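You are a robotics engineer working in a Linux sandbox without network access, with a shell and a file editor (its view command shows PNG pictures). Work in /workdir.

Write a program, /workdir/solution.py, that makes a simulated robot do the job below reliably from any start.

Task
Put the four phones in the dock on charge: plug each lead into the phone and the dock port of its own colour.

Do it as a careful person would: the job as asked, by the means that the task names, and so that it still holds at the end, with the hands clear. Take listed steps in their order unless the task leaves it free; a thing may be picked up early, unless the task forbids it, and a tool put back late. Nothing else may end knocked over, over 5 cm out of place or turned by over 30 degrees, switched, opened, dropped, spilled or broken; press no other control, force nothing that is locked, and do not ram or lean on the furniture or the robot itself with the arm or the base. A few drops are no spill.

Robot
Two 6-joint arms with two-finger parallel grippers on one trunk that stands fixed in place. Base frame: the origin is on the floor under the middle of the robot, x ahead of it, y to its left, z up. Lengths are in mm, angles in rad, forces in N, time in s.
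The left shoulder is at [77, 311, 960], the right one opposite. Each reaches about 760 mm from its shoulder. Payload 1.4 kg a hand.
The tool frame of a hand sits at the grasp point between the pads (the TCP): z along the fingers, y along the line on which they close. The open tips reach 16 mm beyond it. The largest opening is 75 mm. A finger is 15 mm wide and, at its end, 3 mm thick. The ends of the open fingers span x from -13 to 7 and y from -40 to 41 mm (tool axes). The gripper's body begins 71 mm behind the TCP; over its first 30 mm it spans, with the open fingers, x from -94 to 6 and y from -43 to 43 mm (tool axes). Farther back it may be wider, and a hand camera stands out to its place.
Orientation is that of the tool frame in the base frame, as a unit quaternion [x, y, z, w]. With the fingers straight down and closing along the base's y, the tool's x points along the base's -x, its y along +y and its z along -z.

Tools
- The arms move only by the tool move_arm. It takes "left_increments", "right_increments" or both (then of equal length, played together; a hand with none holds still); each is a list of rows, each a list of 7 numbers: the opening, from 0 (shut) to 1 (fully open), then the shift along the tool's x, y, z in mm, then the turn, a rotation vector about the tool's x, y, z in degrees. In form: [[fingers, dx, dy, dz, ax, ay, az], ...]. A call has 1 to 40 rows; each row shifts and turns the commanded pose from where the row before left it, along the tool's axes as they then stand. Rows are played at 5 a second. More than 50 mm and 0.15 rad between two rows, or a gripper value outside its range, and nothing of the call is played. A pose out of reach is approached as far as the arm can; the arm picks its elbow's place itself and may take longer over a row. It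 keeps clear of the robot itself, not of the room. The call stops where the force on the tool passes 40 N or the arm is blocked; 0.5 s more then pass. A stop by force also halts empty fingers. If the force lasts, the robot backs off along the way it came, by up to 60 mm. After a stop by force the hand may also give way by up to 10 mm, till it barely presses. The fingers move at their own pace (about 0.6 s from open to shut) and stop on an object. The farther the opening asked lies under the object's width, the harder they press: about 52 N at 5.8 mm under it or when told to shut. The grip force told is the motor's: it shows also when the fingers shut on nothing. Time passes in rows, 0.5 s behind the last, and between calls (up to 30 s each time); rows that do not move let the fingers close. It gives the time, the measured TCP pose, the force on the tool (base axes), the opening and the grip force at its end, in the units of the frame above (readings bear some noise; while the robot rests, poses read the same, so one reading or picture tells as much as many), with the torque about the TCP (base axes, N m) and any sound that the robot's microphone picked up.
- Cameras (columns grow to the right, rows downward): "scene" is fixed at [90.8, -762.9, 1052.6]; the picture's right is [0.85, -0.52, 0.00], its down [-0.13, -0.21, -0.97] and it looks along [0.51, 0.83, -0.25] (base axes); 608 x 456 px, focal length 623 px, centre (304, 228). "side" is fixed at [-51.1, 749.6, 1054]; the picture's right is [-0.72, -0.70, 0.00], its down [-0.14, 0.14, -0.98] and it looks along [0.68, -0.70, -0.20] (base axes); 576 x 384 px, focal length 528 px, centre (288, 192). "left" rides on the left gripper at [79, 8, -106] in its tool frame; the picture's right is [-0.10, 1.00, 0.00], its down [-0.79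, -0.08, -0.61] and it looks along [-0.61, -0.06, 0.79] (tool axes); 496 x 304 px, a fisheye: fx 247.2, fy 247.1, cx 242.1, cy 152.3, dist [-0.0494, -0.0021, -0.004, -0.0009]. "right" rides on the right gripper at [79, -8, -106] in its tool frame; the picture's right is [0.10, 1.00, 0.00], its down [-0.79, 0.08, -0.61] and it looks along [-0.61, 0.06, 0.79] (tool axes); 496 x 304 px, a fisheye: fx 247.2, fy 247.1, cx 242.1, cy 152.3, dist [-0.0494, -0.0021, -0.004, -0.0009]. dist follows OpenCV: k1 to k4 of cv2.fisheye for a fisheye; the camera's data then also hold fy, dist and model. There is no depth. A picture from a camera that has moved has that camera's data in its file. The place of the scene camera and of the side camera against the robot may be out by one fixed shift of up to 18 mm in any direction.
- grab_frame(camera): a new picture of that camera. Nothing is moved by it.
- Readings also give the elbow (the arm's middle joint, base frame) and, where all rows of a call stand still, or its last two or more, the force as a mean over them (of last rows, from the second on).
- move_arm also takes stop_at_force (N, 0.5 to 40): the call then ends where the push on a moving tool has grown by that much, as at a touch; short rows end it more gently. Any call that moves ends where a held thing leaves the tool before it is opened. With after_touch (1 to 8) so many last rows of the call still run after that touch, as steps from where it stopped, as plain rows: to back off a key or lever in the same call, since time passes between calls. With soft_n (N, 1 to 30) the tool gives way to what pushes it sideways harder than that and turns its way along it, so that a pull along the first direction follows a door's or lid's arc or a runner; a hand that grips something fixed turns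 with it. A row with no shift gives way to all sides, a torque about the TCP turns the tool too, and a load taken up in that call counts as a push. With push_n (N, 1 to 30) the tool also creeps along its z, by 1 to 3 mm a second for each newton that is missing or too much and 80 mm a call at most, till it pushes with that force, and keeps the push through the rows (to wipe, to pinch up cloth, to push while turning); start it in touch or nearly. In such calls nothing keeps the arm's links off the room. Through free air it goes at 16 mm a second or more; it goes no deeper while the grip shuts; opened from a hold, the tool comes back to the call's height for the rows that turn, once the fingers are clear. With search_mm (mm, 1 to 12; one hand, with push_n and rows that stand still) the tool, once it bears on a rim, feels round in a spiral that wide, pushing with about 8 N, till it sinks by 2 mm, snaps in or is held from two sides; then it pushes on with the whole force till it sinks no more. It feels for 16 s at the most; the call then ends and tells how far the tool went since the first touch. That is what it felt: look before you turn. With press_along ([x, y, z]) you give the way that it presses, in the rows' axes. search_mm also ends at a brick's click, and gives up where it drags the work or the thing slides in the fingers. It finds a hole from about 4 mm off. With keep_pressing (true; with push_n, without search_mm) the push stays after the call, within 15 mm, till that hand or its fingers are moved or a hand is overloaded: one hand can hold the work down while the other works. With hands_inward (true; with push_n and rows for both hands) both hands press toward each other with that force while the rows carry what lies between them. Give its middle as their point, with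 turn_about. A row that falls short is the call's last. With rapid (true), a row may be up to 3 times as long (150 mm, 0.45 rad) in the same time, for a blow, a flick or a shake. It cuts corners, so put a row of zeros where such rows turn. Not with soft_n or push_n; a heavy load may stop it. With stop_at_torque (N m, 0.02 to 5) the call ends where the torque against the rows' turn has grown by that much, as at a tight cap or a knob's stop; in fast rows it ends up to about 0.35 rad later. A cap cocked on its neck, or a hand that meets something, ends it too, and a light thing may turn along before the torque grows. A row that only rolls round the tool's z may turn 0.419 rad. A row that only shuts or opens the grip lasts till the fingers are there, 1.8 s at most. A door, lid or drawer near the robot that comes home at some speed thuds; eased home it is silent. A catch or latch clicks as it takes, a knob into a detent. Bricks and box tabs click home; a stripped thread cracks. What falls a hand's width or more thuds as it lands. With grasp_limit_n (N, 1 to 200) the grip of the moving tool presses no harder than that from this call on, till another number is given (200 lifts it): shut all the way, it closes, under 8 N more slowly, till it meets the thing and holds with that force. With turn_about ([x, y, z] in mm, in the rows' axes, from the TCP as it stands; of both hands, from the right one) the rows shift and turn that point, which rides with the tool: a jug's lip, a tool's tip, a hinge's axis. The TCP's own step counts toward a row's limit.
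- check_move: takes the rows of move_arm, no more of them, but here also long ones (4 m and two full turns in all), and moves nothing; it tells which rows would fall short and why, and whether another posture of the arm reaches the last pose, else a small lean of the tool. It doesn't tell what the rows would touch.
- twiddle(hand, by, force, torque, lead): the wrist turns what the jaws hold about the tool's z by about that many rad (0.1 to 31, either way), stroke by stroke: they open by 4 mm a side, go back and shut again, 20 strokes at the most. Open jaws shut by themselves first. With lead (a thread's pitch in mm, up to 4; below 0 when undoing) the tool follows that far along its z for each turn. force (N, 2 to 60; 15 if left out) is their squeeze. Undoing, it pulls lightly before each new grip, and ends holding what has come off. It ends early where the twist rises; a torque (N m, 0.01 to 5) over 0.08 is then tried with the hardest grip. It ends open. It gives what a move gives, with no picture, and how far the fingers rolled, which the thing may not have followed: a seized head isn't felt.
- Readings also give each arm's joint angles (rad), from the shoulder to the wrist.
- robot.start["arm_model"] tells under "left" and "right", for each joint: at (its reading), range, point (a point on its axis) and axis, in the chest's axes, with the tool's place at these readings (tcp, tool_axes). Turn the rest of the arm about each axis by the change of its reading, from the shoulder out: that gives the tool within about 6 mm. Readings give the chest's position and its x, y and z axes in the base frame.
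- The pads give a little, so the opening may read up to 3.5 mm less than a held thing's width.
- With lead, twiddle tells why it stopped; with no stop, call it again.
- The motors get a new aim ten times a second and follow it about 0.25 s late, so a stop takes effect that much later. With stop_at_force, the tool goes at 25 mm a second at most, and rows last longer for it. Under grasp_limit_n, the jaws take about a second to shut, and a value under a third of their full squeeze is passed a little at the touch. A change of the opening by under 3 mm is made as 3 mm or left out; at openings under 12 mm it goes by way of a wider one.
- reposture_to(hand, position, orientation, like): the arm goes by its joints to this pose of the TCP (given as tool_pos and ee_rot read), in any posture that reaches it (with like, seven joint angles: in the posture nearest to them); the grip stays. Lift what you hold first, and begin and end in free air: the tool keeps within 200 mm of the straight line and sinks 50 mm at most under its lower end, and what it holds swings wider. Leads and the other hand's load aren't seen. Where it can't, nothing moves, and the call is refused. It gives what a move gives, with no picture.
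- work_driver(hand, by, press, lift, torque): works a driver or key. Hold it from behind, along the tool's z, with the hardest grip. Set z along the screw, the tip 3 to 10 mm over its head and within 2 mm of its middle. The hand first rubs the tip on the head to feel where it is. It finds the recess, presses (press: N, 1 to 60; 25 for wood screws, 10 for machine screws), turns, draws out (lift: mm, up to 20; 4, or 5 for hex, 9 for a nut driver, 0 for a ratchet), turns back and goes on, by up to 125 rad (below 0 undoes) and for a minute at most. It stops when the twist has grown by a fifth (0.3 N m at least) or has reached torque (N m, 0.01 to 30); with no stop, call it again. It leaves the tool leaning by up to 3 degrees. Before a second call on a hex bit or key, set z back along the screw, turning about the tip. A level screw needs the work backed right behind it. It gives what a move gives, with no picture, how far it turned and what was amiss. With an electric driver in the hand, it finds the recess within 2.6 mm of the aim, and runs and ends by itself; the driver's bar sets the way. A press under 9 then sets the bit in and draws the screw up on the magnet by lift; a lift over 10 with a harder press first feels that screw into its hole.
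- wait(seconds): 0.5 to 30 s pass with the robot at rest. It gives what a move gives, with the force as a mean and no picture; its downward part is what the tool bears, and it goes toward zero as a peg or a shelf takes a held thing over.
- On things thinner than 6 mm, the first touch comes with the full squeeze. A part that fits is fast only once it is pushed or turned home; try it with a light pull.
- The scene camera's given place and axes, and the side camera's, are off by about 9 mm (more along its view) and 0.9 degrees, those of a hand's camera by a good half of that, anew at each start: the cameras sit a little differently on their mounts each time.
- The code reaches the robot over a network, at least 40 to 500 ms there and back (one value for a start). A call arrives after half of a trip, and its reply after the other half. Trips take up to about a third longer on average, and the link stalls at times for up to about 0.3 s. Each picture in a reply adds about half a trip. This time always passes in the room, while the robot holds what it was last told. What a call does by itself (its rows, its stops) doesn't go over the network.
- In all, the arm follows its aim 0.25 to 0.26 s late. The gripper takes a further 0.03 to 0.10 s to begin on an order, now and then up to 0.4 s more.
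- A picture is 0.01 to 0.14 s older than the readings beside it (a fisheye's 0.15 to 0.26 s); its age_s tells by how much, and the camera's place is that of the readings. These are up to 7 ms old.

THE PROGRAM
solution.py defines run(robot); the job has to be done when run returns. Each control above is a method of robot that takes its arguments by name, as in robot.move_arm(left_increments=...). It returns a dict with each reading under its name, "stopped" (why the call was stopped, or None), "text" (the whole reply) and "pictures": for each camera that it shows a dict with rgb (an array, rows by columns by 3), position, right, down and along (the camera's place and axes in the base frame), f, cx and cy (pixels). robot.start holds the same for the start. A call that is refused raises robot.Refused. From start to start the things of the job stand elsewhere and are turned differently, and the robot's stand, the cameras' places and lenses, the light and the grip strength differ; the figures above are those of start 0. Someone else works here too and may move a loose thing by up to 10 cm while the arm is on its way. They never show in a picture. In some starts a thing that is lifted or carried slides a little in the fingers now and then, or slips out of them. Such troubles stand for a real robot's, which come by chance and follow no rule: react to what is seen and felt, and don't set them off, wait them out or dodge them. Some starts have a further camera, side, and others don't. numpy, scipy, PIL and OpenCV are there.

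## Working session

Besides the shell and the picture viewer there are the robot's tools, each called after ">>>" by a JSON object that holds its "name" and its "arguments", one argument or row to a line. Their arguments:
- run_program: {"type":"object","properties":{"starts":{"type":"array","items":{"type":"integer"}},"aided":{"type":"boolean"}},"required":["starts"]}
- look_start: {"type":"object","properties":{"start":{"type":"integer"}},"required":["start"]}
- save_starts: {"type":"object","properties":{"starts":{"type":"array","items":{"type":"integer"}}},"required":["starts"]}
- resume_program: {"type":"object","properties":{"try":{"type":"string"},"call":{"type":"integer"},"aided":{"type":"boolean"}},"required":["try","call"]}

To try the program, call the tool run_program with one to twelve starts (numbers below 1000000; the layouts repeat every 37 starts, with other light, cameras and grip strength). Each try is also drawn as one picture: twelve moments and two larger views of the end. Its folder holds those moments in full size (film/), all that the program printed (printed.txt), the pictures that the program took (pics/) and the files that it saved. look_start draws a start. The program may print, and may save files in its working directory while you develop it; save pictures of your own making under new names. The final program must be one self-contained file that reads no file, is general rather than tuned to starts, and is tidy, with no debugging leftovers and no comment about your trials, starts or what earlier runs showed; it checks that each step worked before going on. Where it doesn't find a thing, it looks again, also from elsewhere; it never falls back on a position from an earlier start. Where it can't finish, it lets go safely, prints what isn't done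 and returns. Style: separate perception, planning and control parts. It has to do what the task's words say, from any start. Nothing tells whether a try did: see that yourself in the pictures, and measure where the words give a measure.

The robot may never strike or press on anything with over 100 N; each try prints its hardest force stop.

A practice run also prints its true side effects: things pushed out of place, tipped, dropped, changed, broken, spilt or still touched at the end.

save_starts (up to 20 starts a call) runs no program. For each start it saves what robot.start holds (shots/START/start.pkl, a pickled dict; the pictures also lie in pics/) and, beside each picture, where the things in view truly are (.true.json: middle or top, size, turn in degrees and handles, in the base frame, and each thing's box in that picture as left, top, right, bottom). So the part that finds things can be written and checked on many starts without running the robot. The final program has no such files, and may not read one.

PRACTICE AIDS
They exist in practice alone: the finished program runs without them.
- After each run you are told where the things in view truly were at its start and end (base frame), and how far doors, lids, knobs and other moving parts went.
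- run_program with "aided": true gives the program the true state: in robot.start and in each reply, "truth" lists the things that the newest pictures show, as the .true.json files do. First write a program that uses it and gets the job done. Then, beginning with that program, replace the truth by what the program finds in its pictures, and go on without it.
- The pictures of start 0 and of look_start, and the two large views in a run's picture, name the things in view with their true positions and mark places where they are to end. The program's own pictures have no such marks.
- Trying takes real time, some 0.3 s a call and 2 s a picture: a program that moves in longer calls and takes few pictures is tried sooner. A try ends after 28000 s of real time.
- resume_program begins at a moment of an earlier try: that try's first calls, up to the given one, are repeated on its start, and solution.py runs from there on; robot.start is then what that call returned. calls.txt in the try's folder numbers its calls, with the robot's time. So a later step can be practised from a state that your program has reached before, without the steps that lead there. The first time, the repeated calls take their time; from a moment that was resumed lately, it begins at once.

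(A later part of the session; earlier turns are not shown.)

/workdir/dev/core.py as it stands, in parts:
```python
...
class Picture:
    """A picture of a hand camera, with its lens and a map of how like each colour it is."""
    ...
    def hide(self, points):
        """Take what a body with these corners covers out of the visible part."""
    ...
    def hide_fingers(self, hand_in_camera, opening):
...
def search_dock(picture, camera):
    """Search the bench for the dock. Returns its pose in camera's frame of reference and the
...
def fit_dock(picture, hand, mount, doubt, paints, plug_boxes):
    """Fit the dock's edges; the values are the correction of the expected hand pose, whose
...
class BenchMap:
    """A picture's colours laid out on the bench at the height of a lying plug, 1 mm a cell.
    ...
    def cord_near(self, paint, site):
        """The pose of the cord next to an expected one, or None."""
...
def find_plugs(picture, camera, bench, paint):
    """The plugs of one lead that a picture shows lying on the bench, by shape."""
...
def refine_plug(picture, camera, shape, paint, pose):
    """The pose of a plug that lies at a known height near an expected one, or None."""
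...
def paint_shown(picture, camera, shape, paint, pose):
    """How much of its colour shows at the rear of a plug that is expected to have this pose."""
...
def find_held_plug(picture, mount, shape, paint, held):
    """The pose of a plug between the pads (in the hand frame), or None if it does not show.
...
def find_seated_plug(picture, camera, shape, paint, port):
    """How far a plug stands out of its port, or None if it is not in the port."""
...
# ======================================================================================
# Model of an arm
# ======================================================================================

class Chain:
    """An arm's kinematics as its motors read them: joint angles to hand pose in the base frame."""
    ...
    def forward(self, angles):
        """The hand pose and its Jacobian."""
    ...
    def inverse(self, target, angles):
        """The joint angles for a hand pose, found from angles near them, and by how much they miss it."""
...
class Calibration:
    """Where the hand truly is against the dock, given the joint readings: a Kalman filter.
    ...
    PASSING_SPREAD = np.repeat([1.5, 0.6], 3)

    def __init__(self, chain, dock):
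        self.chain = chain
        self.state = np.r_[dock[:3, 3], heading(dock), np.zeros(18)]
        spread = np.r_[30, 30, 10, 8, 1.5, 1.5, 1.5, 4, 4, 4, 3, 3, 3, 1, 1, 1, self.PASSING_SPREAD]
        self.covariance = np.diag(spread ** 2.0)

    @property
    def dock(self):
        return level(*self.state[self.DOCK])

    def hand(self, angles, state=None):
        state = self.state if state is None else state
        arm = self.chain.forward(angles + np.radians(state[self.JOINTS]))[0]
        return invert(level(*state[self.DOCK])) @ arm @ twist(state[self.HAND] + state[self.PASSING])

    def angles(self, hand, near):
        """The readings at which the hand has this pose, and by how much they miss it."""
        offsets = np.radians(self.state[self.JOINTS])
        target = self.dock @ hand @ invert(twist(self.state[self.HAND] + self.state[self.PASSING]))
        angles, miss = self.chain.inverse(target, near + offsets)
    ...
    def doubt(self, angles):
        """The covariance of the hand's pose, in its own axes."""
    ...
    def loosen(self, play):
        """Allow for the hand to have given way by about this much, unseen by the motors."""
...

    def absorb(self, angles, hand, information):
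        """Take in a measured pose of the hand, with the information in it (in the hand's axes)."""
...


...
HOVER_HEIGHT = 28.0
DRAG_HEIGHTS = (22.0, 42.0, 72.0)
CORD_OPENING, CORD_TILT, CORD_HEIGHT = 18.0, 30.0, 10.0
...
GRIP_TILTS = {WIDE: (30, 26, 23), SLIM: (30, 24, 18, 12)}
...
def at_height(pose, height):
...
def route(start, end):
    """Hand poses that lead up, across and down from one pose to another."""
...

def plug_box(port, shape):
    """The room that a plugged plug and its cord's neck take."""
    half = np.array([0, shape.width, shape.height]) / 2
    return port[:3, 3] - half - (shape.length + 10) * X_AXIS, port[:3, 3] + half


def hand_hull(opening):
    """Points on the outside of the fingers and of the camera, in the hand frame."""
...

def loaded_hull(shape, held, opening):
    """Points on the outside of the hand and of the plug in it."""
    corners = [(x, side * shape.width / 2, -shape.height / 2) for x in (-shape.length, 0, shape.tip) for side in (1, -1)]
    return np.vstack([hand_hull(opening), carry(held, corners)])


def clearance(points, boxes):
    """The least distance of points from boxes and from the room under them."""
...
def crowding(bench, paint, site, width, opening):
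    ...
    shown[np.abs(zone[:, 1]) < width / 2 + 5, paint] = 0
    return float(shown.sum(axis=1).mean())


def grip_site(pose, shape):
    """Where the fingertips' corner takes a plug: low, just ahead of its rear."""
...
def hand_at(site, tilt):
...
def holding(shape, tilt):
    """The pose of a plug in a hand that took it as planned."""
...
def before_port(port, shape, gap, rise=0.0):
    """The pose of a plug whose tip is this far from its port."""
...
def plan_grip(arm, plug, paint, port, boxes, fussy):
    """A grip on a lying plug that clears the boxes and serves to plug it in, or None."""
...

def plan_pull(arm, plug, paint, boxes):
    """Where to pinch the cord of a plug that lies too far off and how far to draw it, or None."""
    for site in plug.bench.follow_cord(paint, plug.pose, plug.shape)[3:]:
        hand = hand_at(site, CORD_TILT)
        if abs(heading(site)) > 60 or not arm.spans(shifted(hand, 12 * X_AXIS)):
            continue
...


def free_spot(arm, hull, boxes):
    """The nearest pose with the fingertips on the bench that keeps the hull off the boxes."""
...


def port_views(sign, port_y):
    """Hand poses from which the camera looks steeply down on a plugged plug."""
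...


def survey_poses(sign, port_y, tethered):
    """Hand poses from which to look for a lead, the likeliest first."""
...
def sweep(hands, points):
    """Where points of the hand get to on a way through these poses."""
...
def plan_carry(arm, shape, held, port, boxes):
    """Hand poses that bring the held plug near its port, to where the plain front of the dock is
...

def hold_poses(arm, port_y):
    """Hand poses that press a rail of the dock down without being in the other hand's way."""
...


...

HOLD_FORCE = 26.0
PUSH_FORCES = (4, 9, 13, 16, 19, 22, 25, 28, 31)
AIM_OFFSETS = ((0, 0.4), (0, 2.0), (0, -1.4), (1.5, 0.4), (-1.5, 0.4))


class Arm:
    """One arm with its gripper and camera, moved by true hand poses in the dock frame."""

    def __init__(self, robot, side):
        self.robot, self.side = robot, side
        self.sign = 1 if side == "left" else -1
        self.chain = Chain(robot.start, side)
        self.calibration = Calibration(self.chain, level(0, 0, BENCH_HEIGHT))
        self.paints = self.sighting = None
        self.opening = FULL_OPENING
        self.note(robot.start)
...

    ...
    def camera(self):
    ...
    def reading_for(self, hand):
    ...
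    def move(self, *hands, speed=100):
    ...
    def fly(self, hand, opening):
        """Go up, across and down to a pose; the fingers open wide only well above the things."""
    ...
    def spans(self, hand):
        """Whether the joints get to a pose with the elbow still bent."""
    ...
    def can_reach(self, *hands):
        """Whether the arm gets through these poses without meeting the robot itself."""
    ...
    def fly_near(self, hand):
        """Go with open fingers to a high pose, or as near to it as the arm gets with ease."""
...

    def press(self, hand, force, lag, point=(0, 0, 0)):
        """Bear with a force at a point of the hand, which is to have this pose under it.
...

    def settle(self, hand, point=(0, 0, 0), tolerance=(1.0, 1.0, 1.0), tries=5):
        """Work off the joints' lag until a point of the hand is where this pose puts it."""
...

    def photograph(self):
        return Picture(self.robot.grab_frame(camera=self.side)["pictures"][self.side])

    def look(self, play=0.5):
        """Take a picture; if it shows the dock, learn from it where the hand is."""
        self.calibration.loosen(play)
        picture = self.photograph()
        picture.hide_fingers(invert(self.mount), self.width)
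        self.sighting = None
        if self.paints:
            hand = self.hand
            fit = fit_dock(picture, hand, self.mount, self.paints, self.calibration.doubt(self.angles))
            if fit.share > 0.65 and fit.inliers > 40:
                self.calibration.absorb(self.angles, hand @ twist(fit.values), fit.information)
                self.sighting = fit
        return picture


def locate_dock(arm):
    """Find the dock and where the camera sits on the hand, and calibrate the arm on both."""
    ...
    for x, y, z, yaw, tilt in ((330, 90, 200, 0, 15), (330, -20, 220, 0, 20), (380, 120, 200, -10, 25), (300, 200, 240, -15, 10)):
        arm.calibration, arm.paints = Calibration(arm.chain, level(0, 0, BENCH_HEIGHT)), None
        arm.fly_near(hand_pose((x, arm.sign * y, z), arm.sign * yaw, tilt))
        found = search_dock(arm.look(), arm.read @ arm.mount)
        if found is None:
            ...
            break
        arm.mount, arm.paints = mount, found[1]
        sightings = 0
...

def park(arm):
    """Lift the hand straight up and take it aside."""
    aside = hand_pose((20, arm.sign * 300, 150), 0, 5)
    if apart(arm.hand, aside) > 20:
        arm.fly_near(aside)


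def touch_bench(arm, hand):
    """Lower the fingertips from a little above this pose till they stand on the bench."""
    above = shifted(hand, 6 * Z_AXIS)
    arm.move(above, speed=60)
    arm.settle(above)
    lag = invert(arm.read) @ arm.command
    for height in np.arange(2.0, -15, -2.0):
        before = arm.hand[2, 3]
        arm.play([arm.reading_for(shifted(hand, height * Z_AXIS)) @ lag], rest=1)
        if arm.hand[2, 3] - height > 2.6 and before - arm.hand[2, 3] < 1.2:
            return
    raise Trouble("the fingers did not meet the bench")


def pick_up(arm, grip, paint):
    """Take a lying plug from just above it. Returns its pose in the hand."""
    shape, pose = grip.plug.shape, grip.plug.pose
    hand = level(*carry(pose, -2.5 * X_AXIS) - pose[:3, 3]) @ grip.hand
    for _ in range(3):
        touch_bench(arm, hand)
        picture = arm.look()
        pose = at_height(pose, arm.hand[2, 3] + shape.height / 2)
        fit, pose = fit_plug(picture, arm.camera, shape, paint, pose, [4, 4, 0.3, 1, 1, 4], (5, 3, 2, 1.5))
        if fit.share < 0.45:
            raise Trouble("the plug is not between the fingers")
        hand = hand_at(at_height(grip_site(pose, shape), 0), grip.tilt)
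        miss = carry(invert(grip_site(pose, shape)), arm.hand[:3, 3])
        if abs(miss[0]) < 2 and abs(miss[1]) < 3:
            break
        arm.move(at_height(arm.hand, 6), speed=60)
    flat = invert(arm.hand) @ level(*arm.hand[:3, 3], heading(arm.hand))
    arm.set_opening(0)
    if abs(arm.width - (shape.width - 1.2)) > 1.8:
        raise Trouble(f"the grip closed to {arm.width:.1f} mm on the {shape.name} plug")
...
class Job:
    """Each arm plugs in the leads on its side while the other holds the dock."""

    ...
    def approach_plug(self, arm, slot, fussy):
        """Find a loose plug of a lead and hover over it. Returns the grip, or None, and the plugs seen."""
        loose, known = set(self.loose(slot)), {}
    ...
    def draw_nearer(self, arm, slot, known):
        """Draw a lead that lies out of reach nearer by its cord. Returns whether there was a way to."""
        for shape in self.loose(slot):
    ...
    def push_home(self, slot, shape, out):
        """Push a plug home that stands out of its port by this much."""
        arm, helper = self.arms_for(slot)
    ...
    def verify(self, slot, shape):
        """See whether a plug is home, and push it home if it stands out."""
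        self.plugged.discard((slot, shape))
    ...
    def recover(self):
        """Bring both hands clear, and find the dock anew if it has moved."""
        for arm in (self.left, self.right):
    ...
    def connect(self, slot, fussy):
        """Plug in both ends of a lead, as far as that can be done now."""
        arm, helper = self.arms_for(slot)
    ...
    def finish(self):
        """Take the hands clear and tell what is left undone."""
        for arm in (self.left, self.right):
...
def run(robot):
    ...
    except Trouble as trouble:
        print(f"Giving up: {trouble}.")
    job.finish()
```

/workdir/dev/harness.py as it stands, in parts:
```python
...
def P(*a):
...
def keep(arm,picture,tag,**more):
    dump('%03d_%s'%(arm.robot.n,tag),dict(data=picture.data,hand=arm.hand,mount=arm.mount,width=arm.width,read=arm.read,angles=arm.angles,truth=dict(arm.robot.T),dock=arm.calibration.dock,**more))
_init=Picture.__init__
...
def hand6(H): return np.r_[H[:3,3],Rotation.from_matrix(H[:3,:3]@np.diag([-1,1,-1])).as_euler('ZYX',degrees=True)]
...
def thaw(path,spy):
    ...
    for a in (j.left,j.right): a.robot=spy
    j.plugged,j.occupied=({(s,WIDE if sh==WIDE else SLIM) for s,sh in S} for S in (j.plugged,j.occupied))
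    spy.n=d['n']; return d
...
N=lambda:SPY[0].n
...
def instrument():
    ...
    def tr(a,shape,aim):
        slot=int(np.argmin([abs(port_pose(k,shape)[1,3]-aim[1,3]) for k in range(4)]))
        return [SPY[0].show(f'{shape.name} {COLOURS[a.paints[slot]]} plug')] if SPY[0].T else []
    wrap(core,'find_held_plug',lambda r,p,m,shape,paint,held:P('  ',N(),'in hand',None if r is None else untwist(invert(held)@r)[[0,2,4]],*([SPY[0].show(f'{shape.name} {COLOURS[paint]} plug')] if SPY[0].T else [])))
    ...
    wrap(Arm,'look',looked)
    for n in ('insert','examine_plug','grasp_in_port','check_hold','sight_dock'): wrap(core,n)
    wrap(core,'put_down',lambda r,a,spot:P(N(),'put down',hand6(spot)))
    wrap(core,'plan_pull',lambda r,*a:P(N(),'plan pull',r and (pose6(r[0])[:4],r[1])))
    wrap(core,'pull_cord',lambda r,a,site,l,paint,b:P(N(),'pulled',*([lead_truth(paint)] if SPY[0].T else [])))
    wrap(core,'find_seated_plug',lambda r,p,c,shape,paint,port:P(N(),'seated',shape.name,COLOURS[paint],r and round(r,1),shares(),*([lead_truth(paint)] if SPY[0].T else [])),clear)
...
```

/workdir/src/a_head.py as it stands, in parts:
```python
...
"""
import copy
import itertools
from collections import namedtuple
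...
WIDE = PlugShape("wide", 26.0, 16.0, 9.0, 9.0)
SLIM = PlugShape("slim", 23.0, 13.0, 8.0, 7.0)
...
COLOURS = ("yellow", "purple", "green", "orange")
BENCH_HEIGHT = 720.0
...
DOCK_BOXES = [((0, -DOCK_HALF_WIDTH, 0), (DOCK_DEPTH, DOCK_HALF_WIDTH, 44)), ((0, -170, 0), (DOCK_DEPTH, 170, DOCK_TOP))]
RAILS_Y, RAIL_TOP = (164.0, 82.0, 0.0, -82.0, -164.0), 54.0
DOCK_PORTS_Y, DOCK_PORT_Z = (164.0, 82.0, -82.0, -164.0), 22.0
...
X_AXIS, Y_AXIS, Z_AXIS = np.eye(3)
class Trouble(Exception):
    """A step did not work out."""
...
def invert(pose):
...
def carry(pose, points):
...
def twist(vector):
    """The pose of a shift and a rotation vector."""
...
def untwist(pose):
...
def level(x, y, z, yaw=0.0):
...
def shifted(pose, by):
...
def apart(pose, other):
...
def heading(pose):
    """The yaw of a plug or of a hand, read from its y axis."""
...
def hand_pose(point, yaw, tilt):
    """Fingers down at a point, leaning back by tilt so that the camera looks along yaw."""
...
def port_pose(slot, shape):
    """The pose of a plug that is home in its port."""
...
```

```bash
cd /workdir; python - <<'EOF'
import re
def sub(path, old, new, count=1):
    s=open(path).read()
    assert old in s, (path, old)
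    open(path,'w').write(s.replace(old,new,count))

sub('src/a_head.py','import copy\n','import contextlib\nimport copy\n')

# ---- model
sub('src/c_model.py','''    def absorb(self, angles''','''    def loosen_dock(self, play):
        """Allow for the dock to have slid by about this much."""
        self.covariance[self.DOCK, self.DOCK] += np.diag([play, play, 0, play / 3]) ** 2

    def absorb(self, angles''')
sub('src/c_model.py','''# Model of an arm
''','''# Models of an arm and of the dock
''')
s=open('src/c_model.py').read().rstrip('\n')
s+='''


class Dock:
    """What both arms know of the dock: its slots' colours and the ports that may hold a plug."""

    def __init__(self):
        self.paints = None
        self.occupied = set()

    def plug_boxes(self):
        """The room that the plugged plugs and the necks of their cords take."""
        boxes = []
        for slot, shape in self.occupied:
            port, half = port_pose(slot, shape)[:3, 3], np.array([0, shape.width, shape.height]) / 2
            boxes.append((port - half - (shape.length + 10) * X_AXIS, port + half))
        return boxes

    def boxes(self):
        return DOCK_BOXES + self.plug_boxes()


'''
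open('src/c_model.py','w').write(s)

# ---- planning
p='src/d_planning.py'
sub(p,'''def plug_box(port, shape):
    """The room that a plugged plug and its cord's neck take."""
    half = np.array([0, shape.width, shape.height]) / 2
    return port[:3, 3] - half - (shape.length + 10) * X_AXIS, port[:3, 3] + half


''','')
sub(p,'''def loaded_hull(shape, held, opening):
    """Points on the outside of the hand and of the plug in it."""
    corners = [(x, side * shape.width / 2, -shape.height / 2) for x in (-shape.length, 0, shape.tip) for side in (1, -1)]
    return np.vstack([hand_hull(opening), carry(held, corners)])
''','''def plug_hull(shape, pose):
    """Points on the outside of a plug."""
    body = itertools.product((-shape.length, 0), (shape.width / 2, -shape.width / 2), (shape.height / 2, -shape.height / 2))
    tip = itertools.product((shape.tip,), (shape.width / 3, -shape.width / 3), (2, -2))
    return carry(pose, [*body, *tip])


def loaded_hull(shape, held, opening):
    """Points on the outside of the hand and of the plug in it."""
    return np.vstack([hand_hull(opening), plug_hull(shape, held)])
''')
sub(p,'''    return float(shown.sum(axis=1).mean())''','''    return float((shown * (shown > 0.2)).sum(axis=1).mean())''')
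s=open(p).read()
a=s.index('def free_spot'); b=s.index('def port_views')
s=s[:a]+s[b:]
s=s.replace('''def hold_poses(''','''def can_plug_in(arm, shape, held, port):
    """Whether the hand can bring a plug home as it holds it."""
    way = [before_port(port, shape, 5) @ invert(held), port @ invert(held)]
    return clearance(carry(way[1], hand_hull(shape.width)), DOCK_BOXES) > 0 and arm.can_reach(*way)


def plan_rest(arm, shape, held, port, boxes):
    """Hand poses that lay the held plug down: aside of its port, where its cord lies slack, or else close by."""
    hand, hull = arm.hand, loaded_hull(shape, held, shape.width + 10)
    steps = sorted(itertools.product((0, -10, -25), arm.sign * np.arange(-40, 241, 10)), key=np.linalg.norm)
    spots = [shifted(at_height(hand, 0), (x, y, 0)) for x, y in steps]
    if hand[0, 3] < 0 and abs(hand[1, 3] - port[1, 3]) < 60:
        spots[:0] = [hand_pose((x, port[1, 3] + arm.sign * y, 0), arm.sign * np.sign(y) * 50, 30)
                     for y in (70, 110, -70) for x in (-62, -48)]
    margin = min(2, clearance(carry(hand, hull), boxes) - 0.5)
    for spot, height in itertools.product(spots, (max(hand[2, 3], 8), DRAG_HEIGHTS[-1])):
        way = [at_height(hand, height), at_height(spot, height), spot]
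        if clearance(carry(spot, hull), boxes) > 3 and clearance(sweep([hand] + way, hull), boxes) > margin \\
                and arm.can_reach(*way):
            return way
    return [at_height(hand, 0)]


def hold_poses(''')
s=s.replace('''def plan_pull(arm, plug, paint, boxes):
    """Where to pinch the cord of a plug that lies too far off and how far to draw it, or None."""
''','''def plan_pull(arm, plug, paint, boxes):
    """Where to pinch the cord of a plug that lies too far off and how far to draw it, or None."""
    if arm.spans(shifted(hand_at(grip_site(plug.pose, plug.shape), CORD_TILT), 10 * X_AXIS)):
        return None
''')
open(p,'w').write(s)

# ---- control
p='src/e_control.py'
sub(p,'''HOLD_FORCE = 26.0
PUSH_FORCES = (4, 9, 13, 16, 19, 22, 25, 28, 31)
AIM_OFFSETS = ((0, 0.4), (0, 2.0), (0, -1.4), (1.5, 0.4), (-1.5, 0.4))
''','''HOLD_FORCE = 25.0
PUSH_FORCES = (5, 10, 14, 17, 20, 23, 26, 28)
# A tip that is not this deep in its port at this force stands on the rim.
ENTRY_DEPTH, ENTRY_FORCE = 1.7, 17
AIM_OFFSETS = ((0, 0), (0, 1.8), (0, -1.8), (1.5, 0), (-1.5, 0))
# A hand that touches the bench lies about this much higher than the camera makes it.
TOUCH_HEIGHT = 1.0
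''')
sub(p,'''    def __init__(self, robot, side):
        self.robot, self.side = robot, side
''','''    def __init__(self, robot, side, dock):
        self.robot, self.side, self.dock = robot, side, dock
''')
sub(p,'''        self.paints = self.sighting = None
''','''        self.sighting = self.load = self.braced = None
''')
sub(p,'''    @property
    def lag(self):
        """By how much the joints trail their aims."""
        return self.chain.inverse(self.command, self.angles)[0] - self.angles

''','')
s=open(p).read()
a=s.index('    def press(self'); b=s.index('    def settle(self')
s=s[:a]+'''    def brace(self):
        """Before bearing on something, note the command and by how much the joints trail it."""
        self.braced = self.command, self.chain.inverse(self.command, self.angles)[0] - self.angles

    def press(self, hand, force, point=(0, 0, 0)):
        """Bear with a force at a point of the hand, which is to have this pose under it.

        The joints are springs: each is aimed on by its unloaded lag and by its share of the load.
        """
        force = self.calibration.dock[:3, :3] @ force
        load = self.chain.forward(self.angles)[1].T @ np.r_[force, np.cross(self.read[:3, :3] @ point, force)]
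        aim = self.calibration.angles(hand, self.angles)[0] + self.braced[1] + load / Chain.STIFFNESS
        self.play([self.chain.forward(aim)[0]])

    def ease_off(self, advance):
        """If the arm bears on something, take it back to where it was braced, advanced towards the dock."""
        if self.braced:
            command, self.braced = self.braced[0], None
            self.calibration.loosen_dock(1.5)
            self.play([shifted(command, self.calibration.dock[:3, 0] * advance)], speed=50)

    def set_opening(self, opening):
        self.opening, self.load = opening, None
        self.play([], rest=3)

'''+s[b:]
a=s.index('    def photograph(self'); b=s.index('def locate_dock')
s=s[:a]+'''    def photograph(self):
        picture = Picture(self.robot.grab_frame(camera=self.side)["pictures"][self.side])
        picture.hide_fingers(invert(self.mount), self.width)
        if self.load is not None:
            picture.hide(carry(invert(self.mount), self.load))
        return picture

    def look(self, play=0.5):
        """Take a picture; if it shows the dock, learn from it where the hand is."""
        self.calibration.loosen(play)
        picture, hand = self.photograph(), self.hand
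        self.sighting = fit_dock(picture, hand, self.mount, self.calibration.doubt(self.angles),
                                 self.dock.paints, self.dock.plug_boxes())
        if self.sighting:
            self.calibration.absorb(self.angles, hand @ twist(self.sighting.values), self.sighting.information)
        return picture


'''+s[b:]
s=s.replace('''        arm.calibration, arm.paints = Calibration(arm.chain, level(0, 0, BENCH_HEIGHT)), None
''','''        arm.calibration = Calibration(arm.chain, level(0, 0, BENCH_HEIGHT))
''').replace('search_dock(arm.look(), arm.read @ arm.mount)','search_dock(arm.photograph(), arm.read @ arm.mount)').replace('arm.mount, arm.paints = mount, found[1]','arm.mount, arm.dock.paints = mount, found[1]')
a=s.index('def park(arm)')
s=s[:a]+'''def park(arm):
    """Take the load off the hand, lift it straight up and take it aside."""
    arm.ease_off(2)
    aside = hand_pose((20, arm.sign * 300, 150), 0, 5)
    if apart(arm.hand, aside) > 20:
        arm.fly_near(aside)
    if apart(arm.command, arm.read) > 8:
        arm.command = arm.read


def touch_bench(arm, hand):
    """Lower the fingertips from a little above this pose till they stand lightly on the bench."""
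    above = shifted(hand, 6 * Z_AXIS)
    arm.move(above, speed=60)
    arm.settle(above)
    lag, free = invert(arm.read) @ arm.command, arm.force[2]
    for height in np.arange(2.0, -15, -2.0):
        before = arm.hand[2, 3]
        arm.play([arm.reading_for(shifted(hand, height * Z_AXIS)) @ lag], rest=1)
        behind, sunk, push = arm.hand[2, 3] - height, before - arm.hand[2, 3], arm.force[2] - free
        if (behind > 2.6 and sunk < 1.2) or (behind > 1 and push > 10):
            if push > 8:
                arm.play([arm.reading_for(at_height(hand, arm.hand[2, 3] - 0.5)) @ lag], rest=1)
            return
    raise Trouble("the fingers did not meet the bench")


def pick_up(arm, grip, paint):
    """Take a lying plug from just above it. Returns its pose in the hand."""
    shape, pose = grip.plug.shape, grip.plug.pose
    hand = level(*carry(pose, -2.5 * X_AXIS) - pose[:3, 3]) @ grip.hand
    for tries_left in (2, 1, 0):
        touch_bench(arm, hand)
        picture = arm.look()
        pose = at_height(pose, arm.hand[2, 3] - TOUCH_HEIGHT + shape.height / 2)
        refined = refine_plug(picture, arm.camera, shape, paint, pose)
        if refined is not None:
            pose = refined
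        elif paint_shown(picture, arm.camera, shape, paint, pose) < 0.5:
            raise Trouble("the plug is not between the fingers")
        hand = hand_at(at_height(grip_site(pose, shape), 0), grip.tilt)
        miss = carry(invert(grip_site(pose, shape)), arm.hand[:3, 3])
        if (abs(miss[0]) < 2 and abs(miss[1]) < 3) or not tries_left:
            break
        arm.move(at_height(arm.hand, 6), speed=60)
    flat = invert(arm.hand) @ level(*arm.hand[:3, 3], heading(arm.hand))
    held = flat @ level(shape.length - 4 - miss[0], 0, shape.height / 2 - TOUCH_HEIGHT)
    close_on(arm, shape, held)
    return held


def close_on(arm, shape, held):
    """Shut the fingers on a plug; open them again unless they feel its width."""
    opening = arm.opening
    arm.set_opening(0)
    width = arm.width
    if abs(width - (shape.width - 1.2)) > 1.8:
        arm.set_opening(opening)
        raise Trouble(f"the grip closed to {width:.1f} mm on the {shape.name} plug")
    arm.load = plug_hull(shape, held)


def put_down(arm, way):
    """Set down what the fingers hold at the end of a way, and lift them clear of it."""
    try:
        arm.move(*way[:-1], at_height(way[-1], 8))
        touch_bench(arm, way[-1])
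    finally:
        arm.set_opening(arm.width + 10)
        arm.move(at_height(arm.hand, HOVER_HEIGHT))


def pull_cord(arm, site, length, paint):
    """Pinch a cord and draw it along the bench towards the robot."""
    arm.fly(hand_at(at_height(site, HOVER_HEIGHT), CORD_TILT), CORD_OPENING)
    site = BenchMap(arm.look(), arm.camera, arm.dock.boxes(), site[:3, 3], 50).cord_near(paint, site)
    if site is None:
        raise Trouble("the cord is not where it was")
    hand = hand_at(site, CORD_TILT)
    touch_bench(arm, hand)
    arm.set_opening(0)
    put_down(arm, [shifted(hand, (x, 0, z)) for x, z in ((0, CORD_HEIGHT), (-length, CORD_HEIGHT), (-length, 0))])


def check_hold(arm, shape):
    if arm.width < shape.width - 4:
        raise Trouble("the plug slipped out of the fingers")


def sight_dock(arm):
    """A picture that shows the dock where it is expected."""
    for play in (0.5, 2.0):
        picture = arm.look(play)
        if arm.sighting:
            return picture
    raise Trouble("the dock is not where it was")


def examine_plug(arm, shape, paint, held, port):
    """The pose that a plug has in the hand now, after it was taken as held."""
    check_hold(arm, shape)
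    now = find_held_plug(arm.look(), arm.mount, shape, paint, held)
    if now is None:
        raise Trouble("the plug does not show between the fingers")
    if np.linalg.norm(untwist(invert(held) @ now)[3:]) > 15 or not can_plug_in(arm, shape, now, port):
        raise Trouble("the plug has tipped in the fingers")
    arm.load = plug_hull(shape, now)
    return now


def hold_dock(arm, port_y):
    """Press the dock down with shut fingers, so that it stays put while a plug is pushed in."""
    hand = next((pose for pose in hold_poses(arm, port_y) if arm.can_reach(*route(arm.hand, pose))), None)
    if hand is None:
        raise Trouble("the other hand cannot reach the dock to hold it")
    above = shifted(hand, 16 * Z_AXIS)
    arm.fly(above, 0)
    arm.look()
    arm.settle(above, tolerance=(3, 1, 3))
    arm.brace()
    for share in (0, 0.5, 1):
        arm.press(at_height(hand, min(RAIL_TOP, arm.hand[2, 3])), -share * HOLD_FORCE * Z_AXIS)
    if arm.force[2] < HOLD_FORCE / 3:
        raise Trouble("the holding hand does not bear on the dock")


def line_up(arm, shape, held, aim):
    """Bring the tip of the held plug onto the axis of a port, then just before it."""
    gap = max(5.0, -carry(arm.hand @ held, shape.tip * X_AXIS)[0])
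    arm.move(*(before_port(aim, shape, distance) @ invert(held) for distance in (gap, 5.0)), speed=60)
    sight_dock(arm)
    goal = before_port(aim, shape, 2.0) @ invert(held)
    for _ in range(6):
        arm.settle(goal, carry(held, shape.tip * X_AXIS), (1.0, 0.4, 0.4), tries=3)
        check_hold(arm, shape)
        sight_dock(arm)
        miss = untwist(invert(aim) @ arm.hand @ held @ level(shape.tip + 2.0, 0, 0))
        if np.all(np.abs(miss) < (1.5, 0.6, 0.7, 1.5, 1.5, 1.5)):
            break


def push_in(arm, shape, held, aim):
    """Push a plug along its port with growing force till it snaps home, then take the force off.

    Returns whether its tip went into the port.
    """
    tip = carry(held, shape.tip * X_AXIS)
    calibration = copy.deepcopy(arm.calibration)
    start = depth = carry(invert(aim) @ arm.hand, tip)[0]
    arm.brace()
    with contextlib.suppress(Trouble):
        for force in PUSH_FORCES:
            arm.press(aim @ level(np.clip(depth + 1, 0, shape.tip) - shape.tip, 0, 0) @ invert(held), force * X_AXIS, tip)
            if arm.heard_snap:
                break
            arm.look(1.5)
            if arm.sighting:
                depth = carry(invert(aim) @ arm.hand, tip)[0]
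                if force >= ENTRY_FORCE and depth < ENTRY_DEPTH:
                    break
    depth = shape.tip if arm.heard_snap else depth
    arm.calibration = calibration
    arm.ease_off(depth - start if depth >= ENTRY_DEPTH else 0)
    return depth >= ENTRY_DEPTH


def insert(arm, shape, paint, held, port):
    """Plug the held plug in, trying again a little aside where it meets the rim."""
    plain_view = arm.hand
    for y, z in AIM_OFFSETS:
        aim = shifted(port, (0, y, z))
        now = examine_plug(arm, shape, paint, held, port)
        line_up(arm, shape, now, aim)
        if push_in(arm, shape, now, aim):
            return
        arm.move(before_port(aim, shape, 5) @ invert(now), plain_view, speed=60)
    raise Trouble("the plug would not go in")


def grasp_in_port(arm, shape, pose):
    """Take hold of a plug that stands part way in its port. Returns its pose in the hand."""
    held = holding(shape, GRIP_TILTS[shape][-1])
    hand = pose @ invert(held)
    for height in (60, 14):
        arm.fly(shifted(hand, height * Z_AXIS), shape.width + 8)
        arm.look()
    sight_dock(arm)
    arm.move(hand, speed=60)
    arm.settle(hand)
    close_on(arm, shape, held)
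    return held


'''
open(p,'w').write(s)
EOF
cat > src/f_job.py <<'EOF'
# ======================================================================================
# The job
# ======================================================================================

SLOT_ORDER = (1, 0, 2, 3)
ROUNDS, TRIES_A_ROUND = 3, 5
HOME_TOLERANCE = 2.0


class Job:
    """Each arm plugs in the leads on its side while the other holds the dock."""

    def __init__(self, robot):
        self.dock = Dock()
        self.left, self.right = Arm(robot, "left", self.dock), Arm(robot, "right", self.dock)
        self.plugged = set()

    def arms_for(self, slot):
        return (self.left, self.right) if DOCK_PORTS_Y[slot] > 0 else (self.right, self.left)

    def loose(self, slot):
        return [shape for shape in (WIDE, SLIM) if (slot, shape) not in self.plugged]

    def get_ready(self):
        self.right.fly_near(hand_pose((330, -400, 230), 0, 10))
        self.find_dock()

    def find_dock(self):
        for arm in (self.left, self.right):
            locate_dock(arm)
            park(arm)

    def look_for_lead(self, arm, slot, known, target=None):
        """Bring what is known of a lead's lying plugs up to date; target is the one under the hand."""
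        picture, paint = arm.look(), self.dock.paints[slot]
        middle, radius = (target.pose[:3, 3], 70) if target else (arm.camera[:3, 3] + 100 * X_AXIS, 220)
        seen = find_plugs(picture, arm.camera, BenchMap(picture, arm.camera, self.dock.boxes(), middle, radius), paint)
        for shape, plug in list(known.items()):
            if any(apart(plug.pose, other.pose) < 12 for other in seen.values()):
                del known[shape]
            elif plug is target and paint_shown(picture, arm.camera, shape, paint, plug.pose) < 0.5:
                del known[shape]
            elif plug is target:
                seen.pop(shape, None)
        known.update(seen)

    def best_grip(self, arm, slot, known, fussy):
        for shape in self.loose(slot):
            if shape in known:
                self.dock.occupied.discard((slot, shape))
                grip = plan_grip(arm, known[shape], self.dock.paints[slot], port_pose(slot, shape), self.dock.boxes(), fussy)
                if grip:
                    return grip
        return None

    def approach_plug(self, arm, slot, fussy):
        """Find a loose plug of a lead and hover over it. Returns the grip, or None, and the plugs seen."""
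        loose, known = set(self.loose(slot)), {}
        for pose in survey_poses(arm.sign, DOCK_PORTS_Y[slot], len(loose) == 1):
            arm.fly_near(pose)
            self.look_for_lead(arm, slot, known)
            for _ in range(4):
                grip = self.best_grip(arm, slot, known, fussy)
                if grip is None:
                    break
                if apart(arm.hand, shifted(grip.hand, HOVER_HEIGHT * Z_AXIS)) < 12 and arm.opening < grip.opening + 1:
                    return grip, known
                arm.fly(shifted(grip.hand, HOVER_HEIGHT * Z_AXIS), grip.opening)
                self.look_for_lead(arm, slot, known, grip.plug)
            if loose <= set(known):
                break
        return None, known

    def draw_nearer(self, arm, slot, known):
        """Draw a lead that lies out of reach nearer by its cord. Returns whether there was a way to."""
        for plug in known.values() if len(self.loose(slot)) == 2 else ():
            pull = plan_pull(arm, plug, self.dock.paints[slot], self.dock.boxes())
            if pull:
                pull_cord(arm, *pull, self.dock.paints[slot])
                return True
        return False

    def let_go_in_port(self, slot, shape):
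        arm, helper = self.arms_for(slot)
        self.dock.occupied.add((slot, shape))
        arm.set_opening(shape.width + 8)
        park(helper)
        arm.move(shifted(arm.hand, HOVER_HEIGHT * Z_AXIS), speed=60)

    def plug_in(self, slot, shape, held):
        arm, helper = self.arms_for(slot)
        port = port_pose(slot, shape)
        try:
            arm.move(*plan_carry(arm, shape, held, port, self.dock.boxes()))
            check_hold(arm, shape)
            hold_dock(helper, port[1, 3])
            insert(arm, shape, self.dock.paints[slot], held, port)
        except Trouble:
            if arm.width > 2:
                put_down(arm, plan_rest(arm, shape, held, port, self.dock.boxes()))
            raise
        self.let_go_in_port(slot, shape)

    def push_home(self, slot, shape, out):
        """Push a plug home that stands out of its port by this much."""
        arm, helper = self.arms_for(slot)
        port = port_pose(slot, shape)
        hold_dock(helper, port[1, 3])
        try:
            push_in(arm, shape, grasp_in_port(arm, shape, shifted(port, -out * X_AXIS)), port)
        finally:
            self.let_go_in_port(slot, shape)

    def stand_out(self, slot, shape):
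        """Look how far a plug stands out of its port; None if it is not seen in the port."""
        arm, port = self.arms_for(slot)[0], port_pose(slot, shape)
        outs = []
        for pose in port_views(arm.sign, port[1, 3]):
            arm.fly_near(pose)
            picture = arm.look()
            if arm.sighting:
                out = find_seated_plug(picture, invert(arm.sighting.pose), shape, self.dock.paints[slot], port)
                outs += [] if out is None else [out]
            if outs and min(outs) < HOME_TOLERANCE:
                break
        return min(outs, default=None)

    def verify(self, slot, shape):
        """See whether a plug is home, and push it home if it stands out."""
        self.plugged.discard((slot, shape))
        out = self.stand_out(slot, shape)
        if out is not None and out >= HOME_TOLERANCE:
            self.push_home(slot, shape, out)
            out = self.stand_out(slot, shape)
        if out is not None and out < HOME_TOLERANCE:
            self.plugged.add((slot, shape))

    def recover(self):
        """Bring both hands clear, and find the dock anew if it has moved."""
        for arm in (self.left, self.right):
            park(arm)
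        self.left.fly_near(hand_pose((-30, 100, 150), 0, 5))
        dock = self.left.calibration.dock
        self.left.look(2.0)
        park(self.left)
        if self.left.sighting is None or apart(dock, self.left.calibration.dock) > 5:
            self.find_dock()

    @contextlib.contextmanager
    def attempt(self, slot):
        """Tell of a step on a lead that goes wrong, and get ready to go on."""
        try:
            yield
        except Trouble as trouble:
            print(f"The {COLOURS[self.dock.paints[slot]]} lead: {trouble}.")
            self.recover()

    def connect(self, slot, fussy):
        """Plug in both ends of a lead, as far as that can be done now."""
        arm, helper = self.arms_for(slot)
        park(helper)
        for _ in range(TRIES_A_ROUND):
            if not self.loose(slot):
                return
            with self.attempt(slot):
                grip, known = self.approach_plug(arm, slot, fussy)
                if grip:
                    self.plug_in(slot, grip.plug.shape, pick_up(arm, grip, self.dock.paints[slot]))
                    self.verify(slot, grip.plug.shape)
                elif not self.draw_nearer(arm, slot, known):
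                    return

    def work(self):
        self.get_ready()
        for round_number in range(ROUNDS):
            for slot in SLOT_ORDER:
                if self.loose(slot):
                    self.connect(slot, fussy=round_number < ROUNDS - 1)
            for slot, shape in sorted(self.dock.occupied):
                with self.attempt(slot):
                    park(self.arms_for(slot)[1])
                    self.verify(slot, shape)
            if len(self.plugged) == 8:
                return

    def finish(self):
        """Take the hands clear and tell what is left undone."""
        for arm in (self.left, self.right):
            with contextlib.suppress(Trouble):
                park(arm)
        for slot in range(4):
            lead = f"the {COLOURS[self.dock.paints[slot]]} lead" if self.dock.paints else f"lead {slot + 1}"
            for shape in self.loose(slot):
                print(f"Not done: the {shape.name} plug of {lead} is not in its port.")


def run(robot):
    job = Job(robot)
    try:
        job.work()
    except Trouble as trouble:
        print(f"Giving up: {trouble}.")
    job.finish()
EOF
python - <<'EOF'
p='/workdir/dev/harness.py'
s=open(p).read()
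s=s.replace("a.paints[slot]","a.dock.paints[slot]")
s=s.replace("j.plugged,j.occupied=({(s,WIDE if sh==WIDE else SLIM) for s,sh in S} for S in (j.plugged,j.occupied))","j.plugged,j.dock.occupied=({(s,WIDE if sh==WIDE else SLIM) for s,sh in S} for S in (j.plugged,j.dock.occupied))")
s=s.replace("lambda r,a,spot:P(N(),'put down',hand6(spot))","lambda r,a,way:P(N(),'put down',hand6(way[-1]))")
s=s.replace("lambda r,a,site,l,paint,b:","lambda r,a,site,l,paint:")
s=s.replace("'check_hold','sight_dock')","'check_hold','sight_dock','close_on')")
s=s.replace("dock=arm.calibration.dock,**more","dock=arm.calibration.dock,paints=arm.dock.paints,occupied=[(s,h.name) for s,h in arm.dock.occupied],load=arm.load,doubt=arm.calibration.doubt(arm.angles),**more")
open(p,'w').write(s)
EOF
bash dev/build.sh; cd dev; python -c "import harness"; python -m pyflakes core.py 2>&1 | head; grep -n "visible" core.py
```

```text
python3.13: No module named pyflakes
238:        self.visible = cv2.erode(lit, np.ones((7, 7), np.uint8), borderValue=0)
255:        """Take what a body with these corners covers out of the visible part."""
257:        cv2.fillConvexPoly(self.visible, hull, 0.0)
258:        cv2.polylines(self.visible, [hull], True, 0.0, 3)
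303:        seen &= picture.sample(picture.visible, pixels) > 0.99
441:        seen = (picture.sample(picture.visible, pixels) > 0.99) & (np.hypot(x - eye[0], y - eye[1]) < 2.2 * eye[2])
```

>>> {"name": "run_program", "arguments": {
  "starts": [10,1,3,5],
  "aided": true
}}

```text
start 10: the program ran to its end; ended at 679 s after 505 calls; force stops 0; side effects: none; picture: runs/020_start10/film.png
truly, at the start (base frame, mm): yellow lead middle [439.0, 392.0, 722.0]; wide yellow plug middle [527.0, 392.0, 724.0], turned -104.0 degrees; slim yellow plug middle [517.0, 351.0, 724.0], turned -104.0 degrees; purple lead middle [445.0, 279.0, 722.0]; wide purple plug middle [531.0, 293.0, 724.0], turned -94.0 degrees; slim purple plug middle [529.0, 251.0, 724.0], turned -94.0 degrees; green lead middle [424.0, -238.0, 722.0]; wide green plug middle [509.0, -215.0, 724.0], turned -88.0 degrees; slim green plug middle [511.0, -257.0, 724.0], turned -88.0 degrees; orange lead middle [457.0, -323.0, 722.0]; wide orange plug middle [542.0, -300.0, 724.0], turned -89.0 degrees; slim orange plug middle [543.0, -342.0, 724.0], turned -89.0 degrees; orange phone middle [501.0, -126.0, 771.0], turned -88.0 degrees; green phone middle [498.0, -44.0, 771.0], turned -88.0 degrees; purple phone middle [496.0, 38.0, 771.0], turned -88.0 degrees; charging dock middle [500.0, -3.0, 748.0], turned -88.0 degrees
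truly, at the end (base frame, mm): yellow lead middle [358.0, 103.0, 760.0]; wide yellow plug middle [419.0, 161.0, 742.0], turned -83.0 degrees; slim yellow plug middle [419.0, 122.0, 771.0], turned -90.0 degrees; purple lead middle [355.0, 27.0, 754.0]; wide purple plug middle [420.0, 80.0, 742.0], turned -88.0 degrees; slim purple plug middle [420.0, 41.0, 771.0], turned -90.0 degrees; green lead middle [341.0, -58.0, 744.0]; wide green plug middle [420.0, -83.0, 742.0], turned -91.0 degrees; slim green plug middle [421.0, -43.0, 771.0], turned -90.0 degrees; orange lead middle [340.0, -152.0, 747.0]; wide orange plug middle [420.0, -165.0, 742.0], turned -92.0 degrees; slim orange plug middle [421.0, -125.0, 771.0], turned -90.0 degrees; curing lamp key middle [645.0, 290.0, 784.0], slid to -0.0 (shut 0.0, open 2.0); orange phone middle [503.0, -125.0, 771.0], turned -90.0 degrees; yellow phone middle [502.0, 122.0, 771.0], turned -90.0 degrees; ultraviolet curing lamp middle [645.0, 330.0, 752.0], turned -90.0 degrees
truly, parts that move: curing lamp key slides from 0 (shut) to 2 (open) mm: -0 at the start, -0 to -0 on the way, -0 at the end

start 1: the program ran to its end; ended at 860 s after 634 calls; force stops 0; side effects: none; picture: runs/020_start1/film.png
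truly, at the start (base frame, mm): yellow lead middle [418.0, 466.0, 722.0]; wide yellow plug middle [506.0, 459.0, 724.0], turned -109.0 degrees; slim yellow plug middle [493.0, 419.0, 724.0], turned -109.0 degrees; purple lead middle [523.0, 345.0, 722.0]; wide purple plug middle [611.0, 342.0, 724.0], turned -106.0 degrees; slim purple plug middle [600.0, 301.0, 724.0], turned -106.0 degrees; green lead middle [495.0, -143.0, 722.0]; wide green plug middle [581.0, -158.0, 724.0], turned -114.0 degrees; slim green plug middle [565.0, -197.0, 724.0], turned -114.0 degrees; orange lead middle [439.0, -253.0, 722.0]; wide orange plug middle [520.0, -287.0, 724.0], turned -127.0 degrees; slim orange plug middle [495.0, -321.0, 724.0], turned -127.0 degrees; yellow phone middle [536.0, 197.0, 771.0], turned -87.0 degrees; purple phone middle [540.0, 115.0, 771.0], turned -87.0 degrees; green phone middle [543.0, 33.0, 771.0], turned -87.0 degrees; charging dock middle [545.0, 74.0, 749.0], turned -87.0 degrees
truly, at the end (base frame, mm): yellow lead middle [388.0, 180.0, 755.0]; wide yellow plug middle [453.0, 235.0, 742.0], turned -85.0 degrees; slim yellow plug middle [454.0, 196.0, 771.0], turned -89.0 degrees; purple lead middle [396.0, 96.0, 752.0]; wide purple plug middle [456.0, 154.0, 742.0], turned -87.0 degrees; slim purple plug middle [457.0, 114.0, 771.0], turned -88.0 degrees; green lead middle [447.0, -25.0, 725.0]; wide green plug middle [462.0, -10.0, 742.0], turned -88.0 degrees; slim green plug middle [486.0, -134.0, 724.0], turned -156.0 degrees; orange lead middle [384.0, -77.0, 747.0]; wide orange plug middle [464.0, -92.0, 742.0], turned -89.0 degrees; slim orange plug middle [463.0, -53.0, 771.0], turned -87.0 degrees; yellow phone middle [537.0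, 198.0, 771.0], turned -88.0 degrees; orange phone middle [546.0, -49.0, 771.0], turned -88.0 degrees; ultraviolet curing lamp middle [695.0, 380.0, 752.0], turned -90.0 degrees; microfibre cloth middle [696.0, -277.0, 723.0], its own corners [[765.0, -344.0, 723.0], [761.0, -214.0, 725.0], [631.0, -213.0, 723.0], [635.0, -342.0, 723.0]], 100% lying open
truly, parts that move: curing lamp key slides from 0 (shut) to 2 (open) mm: -0 at the start, -0 to -0 on the way, -0 at the end
Not done: the slim plug of the green lead is not in its port.

start 3: the program ran to its end; ended at 671 s after 473 calls; force stops 0; side effects: none; picture: runs/020_start3/film.png
truly, at the start (base frame, mm): yellow lead middle [345.0, 436.0, 722.0]; wide yellow plug middle [424.0, 474.0, 724.0], turned -78.0 degrees; slim yellow plug middle [433.0, 433.0, 724.0], turned -78.0 degrees; purple lead middle [410.0, 351.0, 722.0]; wide purple plug middle [494.0, 377.0, 724.0], turned -86.0 degrees; slim purple plug middle [497.0, 336.0, 724.0], turned -86.0 degrees; green lead middle [414.0, -127.0, 722.0]; wide green plug middle [497.0, -98.0, 724.0], turned -85.0 degrees; slim green plug middle [502.0, -140.0, 724.0], turned -85.0 degrees; orange lead middle [282.0, -249.0, 722.0]; wide orange plug middle [346.0, -189.0, 724.0], turned -61.0 degrees; slim orange plug middle [367.0, -226.0, 724.0], turned -61.0 degrees; yellow phone middle [447.0, 245.0, 771.0], turned -93.0 degrees; orange phone middle [435.0, -1.0, 771.0], turned -93.0 degrees; purple phone middle [443.0, 163.0, 771.0], turned -93.0 degrees; green phone middle [439.0, 81.0, 771.0], turned -93.0 degrees
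truly, at the end (base frame, mm): yellow lead middle [300.0, 238.0, 755.0]; wide yellow plug middle [367.0, 289.0, 742.0], turned -91.0 degrees; slim yellow plug middle [365.0, 249.0, 771.0], turned -93.0 degrees; purple lead middle [297.0, 156.0, 755.0]; wide purple plug middle [363.0, 207.0, 742.0], turned -91.0 degrees; slim purple plug middle [361.0, 168.0, 771.0], turned -93.0 degrees; green lead middle [289.0, 105.0, 737.0]; wide green plug middle [320.0, 25.0, 724.0], turned -165.0 degrees; slim green plug middle [358.0, 85.0, 771.0], turned -93.0 degrees; orange lead middle [273.0, -14.0, 746.0]; wide orange plug middle [352.0, -38.0, 742.0], turned -93.0 degrees; slim orange plug middle [354.0, 3.0, 771.0], turned -93.0 degrees; curing lamp key middle [595.0, 390.0, 784.0], slid to -0.0 (shut 0.0, open 2.0); yellow phone middle [448.0, 245.0, 771.0], turned -93.0 degrees; orange phone middle [436.0, -1.0, 771.0], turned -93.0 degrees; ultraviolet curing lamp middle [595.0, 430.0, 752.0], turned -90.0 degrees
truly, parts that move: curing lamp key slides from 0 (shut) to 2 (open) mm: -0 at the start, -0 to -0 on the way, -0 at the end
Not done: the wide plug of the green lead is not in its port.

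start 5: the program ran to its end; ended at 1302 s after 911 calls; force stops 0; side effects: none; picture: runs/020_start5/film.png
truly, at the start (base frame, mm): yellow lead middle [327.0, 364.0, 722.0]; wide yellow plug middle [392.0, 424.0, 724.0], turned -61.0 degrees; slim yellow plug middle [413.0, 387.0, 724.0], turned -61.0 degrees; purple lead middle [479.0, 288.0, 722.0]; wide purple plug middle [565.0, 308.0, 724.0], turned -91.0 degrees; slim purple plug middle [564.0, 266.0, 724.0], turned -91.0 degrees; green lead middle [543.0, -187.0, 723.0]; wide green plug middle [622.0, -152.0, 724.0], turned -77.0 degrees; slim green plug middle [632.0, -193.0, 724.0], turned -77.0 degrees; orange lead middle [464.0, -200.0, 722.0]; wide orange plug middle [550.0, -178.0, 724.0], turned -90.0 degrees; slim orange plug middle [550.0, -220.0, 724.0], turned -89.0 degrees; yellow phone middle [490.0, 177.0, 771.0], turned -91.0 degrees; purple phone middle [487.0, 95.0, 771.0], turned -91.0 degrees; charging dock middle [490.0, 54.0, 748.0], turned -91.0 degrees; green phone middle [485.0, 13.0, 771.0], turned -91.0 degrees
truly, at the end (base frame, mm): yellow lead middle [327.0, 193.0, 734.0]; wide yellow plug middle [413.0, 220.0, 741.0], turned -90.0 degrees; slim yellow plug middle [393.0, 221.0, 730.0], turned -75.0 degrees; purple lead middle [396.0, 141.0, 726.0]; wide purple plug middle [410.0, 139.0, 742.0], turned -93.0 degrees; slim purple plug middle [423.0, 253.0, 724.0], turned -6.0 degrees; green lead middle [326.0, -9.0, 742.0]; wide green plug middle [404.0, -25.0, 742.0], turned -93.0 degrees; slim green plug middle [406.0, 15.0, 771.0], turned -92.0 degrees; orange lead middle [322.0, -87.0, 747.0]; wide orange plug middle [401.0, -106.0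, 742.0], turned -94.0 degrees; slim orange plug middle [403.0, -67.0, 771.0], turned -92.0 degrees; yellow phone middle [494.0, 176.0, 771.0], turned -92.0 degrees; orange phone middle [485.0, -69.0, 771.0], turned -92.0 degrees; curing lamp key middle [645.0, 340.0, 784.0], slid to -0.0 (shut 0.0, open 2.0); ultraviolet curing lamp middle [645.0, 380.0, 752.0], turned -90.0 degrees
truly, parts that move: curing lamp key slides from 0 (shut) to 2 (open) mm: -0 at the start, -0 to -0 on the way, -0 at the end; new phone battery pull tab turns from -9 (shut) to 180 (open) degrees: -9 at the start, -9 to -9 on the way, -9 at the end
The purple lead: the left arm has no way to go.
The purple lead: the left arm has no way to go.
The purple lead: the left arm has no way to go.
The purple lead: the left arm was held up.
The purple lead: the left arm was held up.
The purple lead: the left arm has no way to go.
The purple lead: the left arm has no way to go.
The purple lead: the left arm has no way to go.
The purple lead: the left arm has no way to go.
The purple lead: the left arm has no way to go.
The purple lead: the left arm has no way to go.
The purple lead: the left arm has no way to go.
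The purple lead: the left arm was held up.
The purple lead: the left arm has no way to go.
The yellow lead: the left arm was held up.
The yellow lead: the left arm has no way to go.
The yellow lead: the left arm has no way to go.
The yellow lead: the left arm was held up.
The yellow lead: the left arm has no way to go.
Not done: the slim plug of the yellow lead is not in its port.
Not done: the slim plug of the purple lead is not in its port.
```

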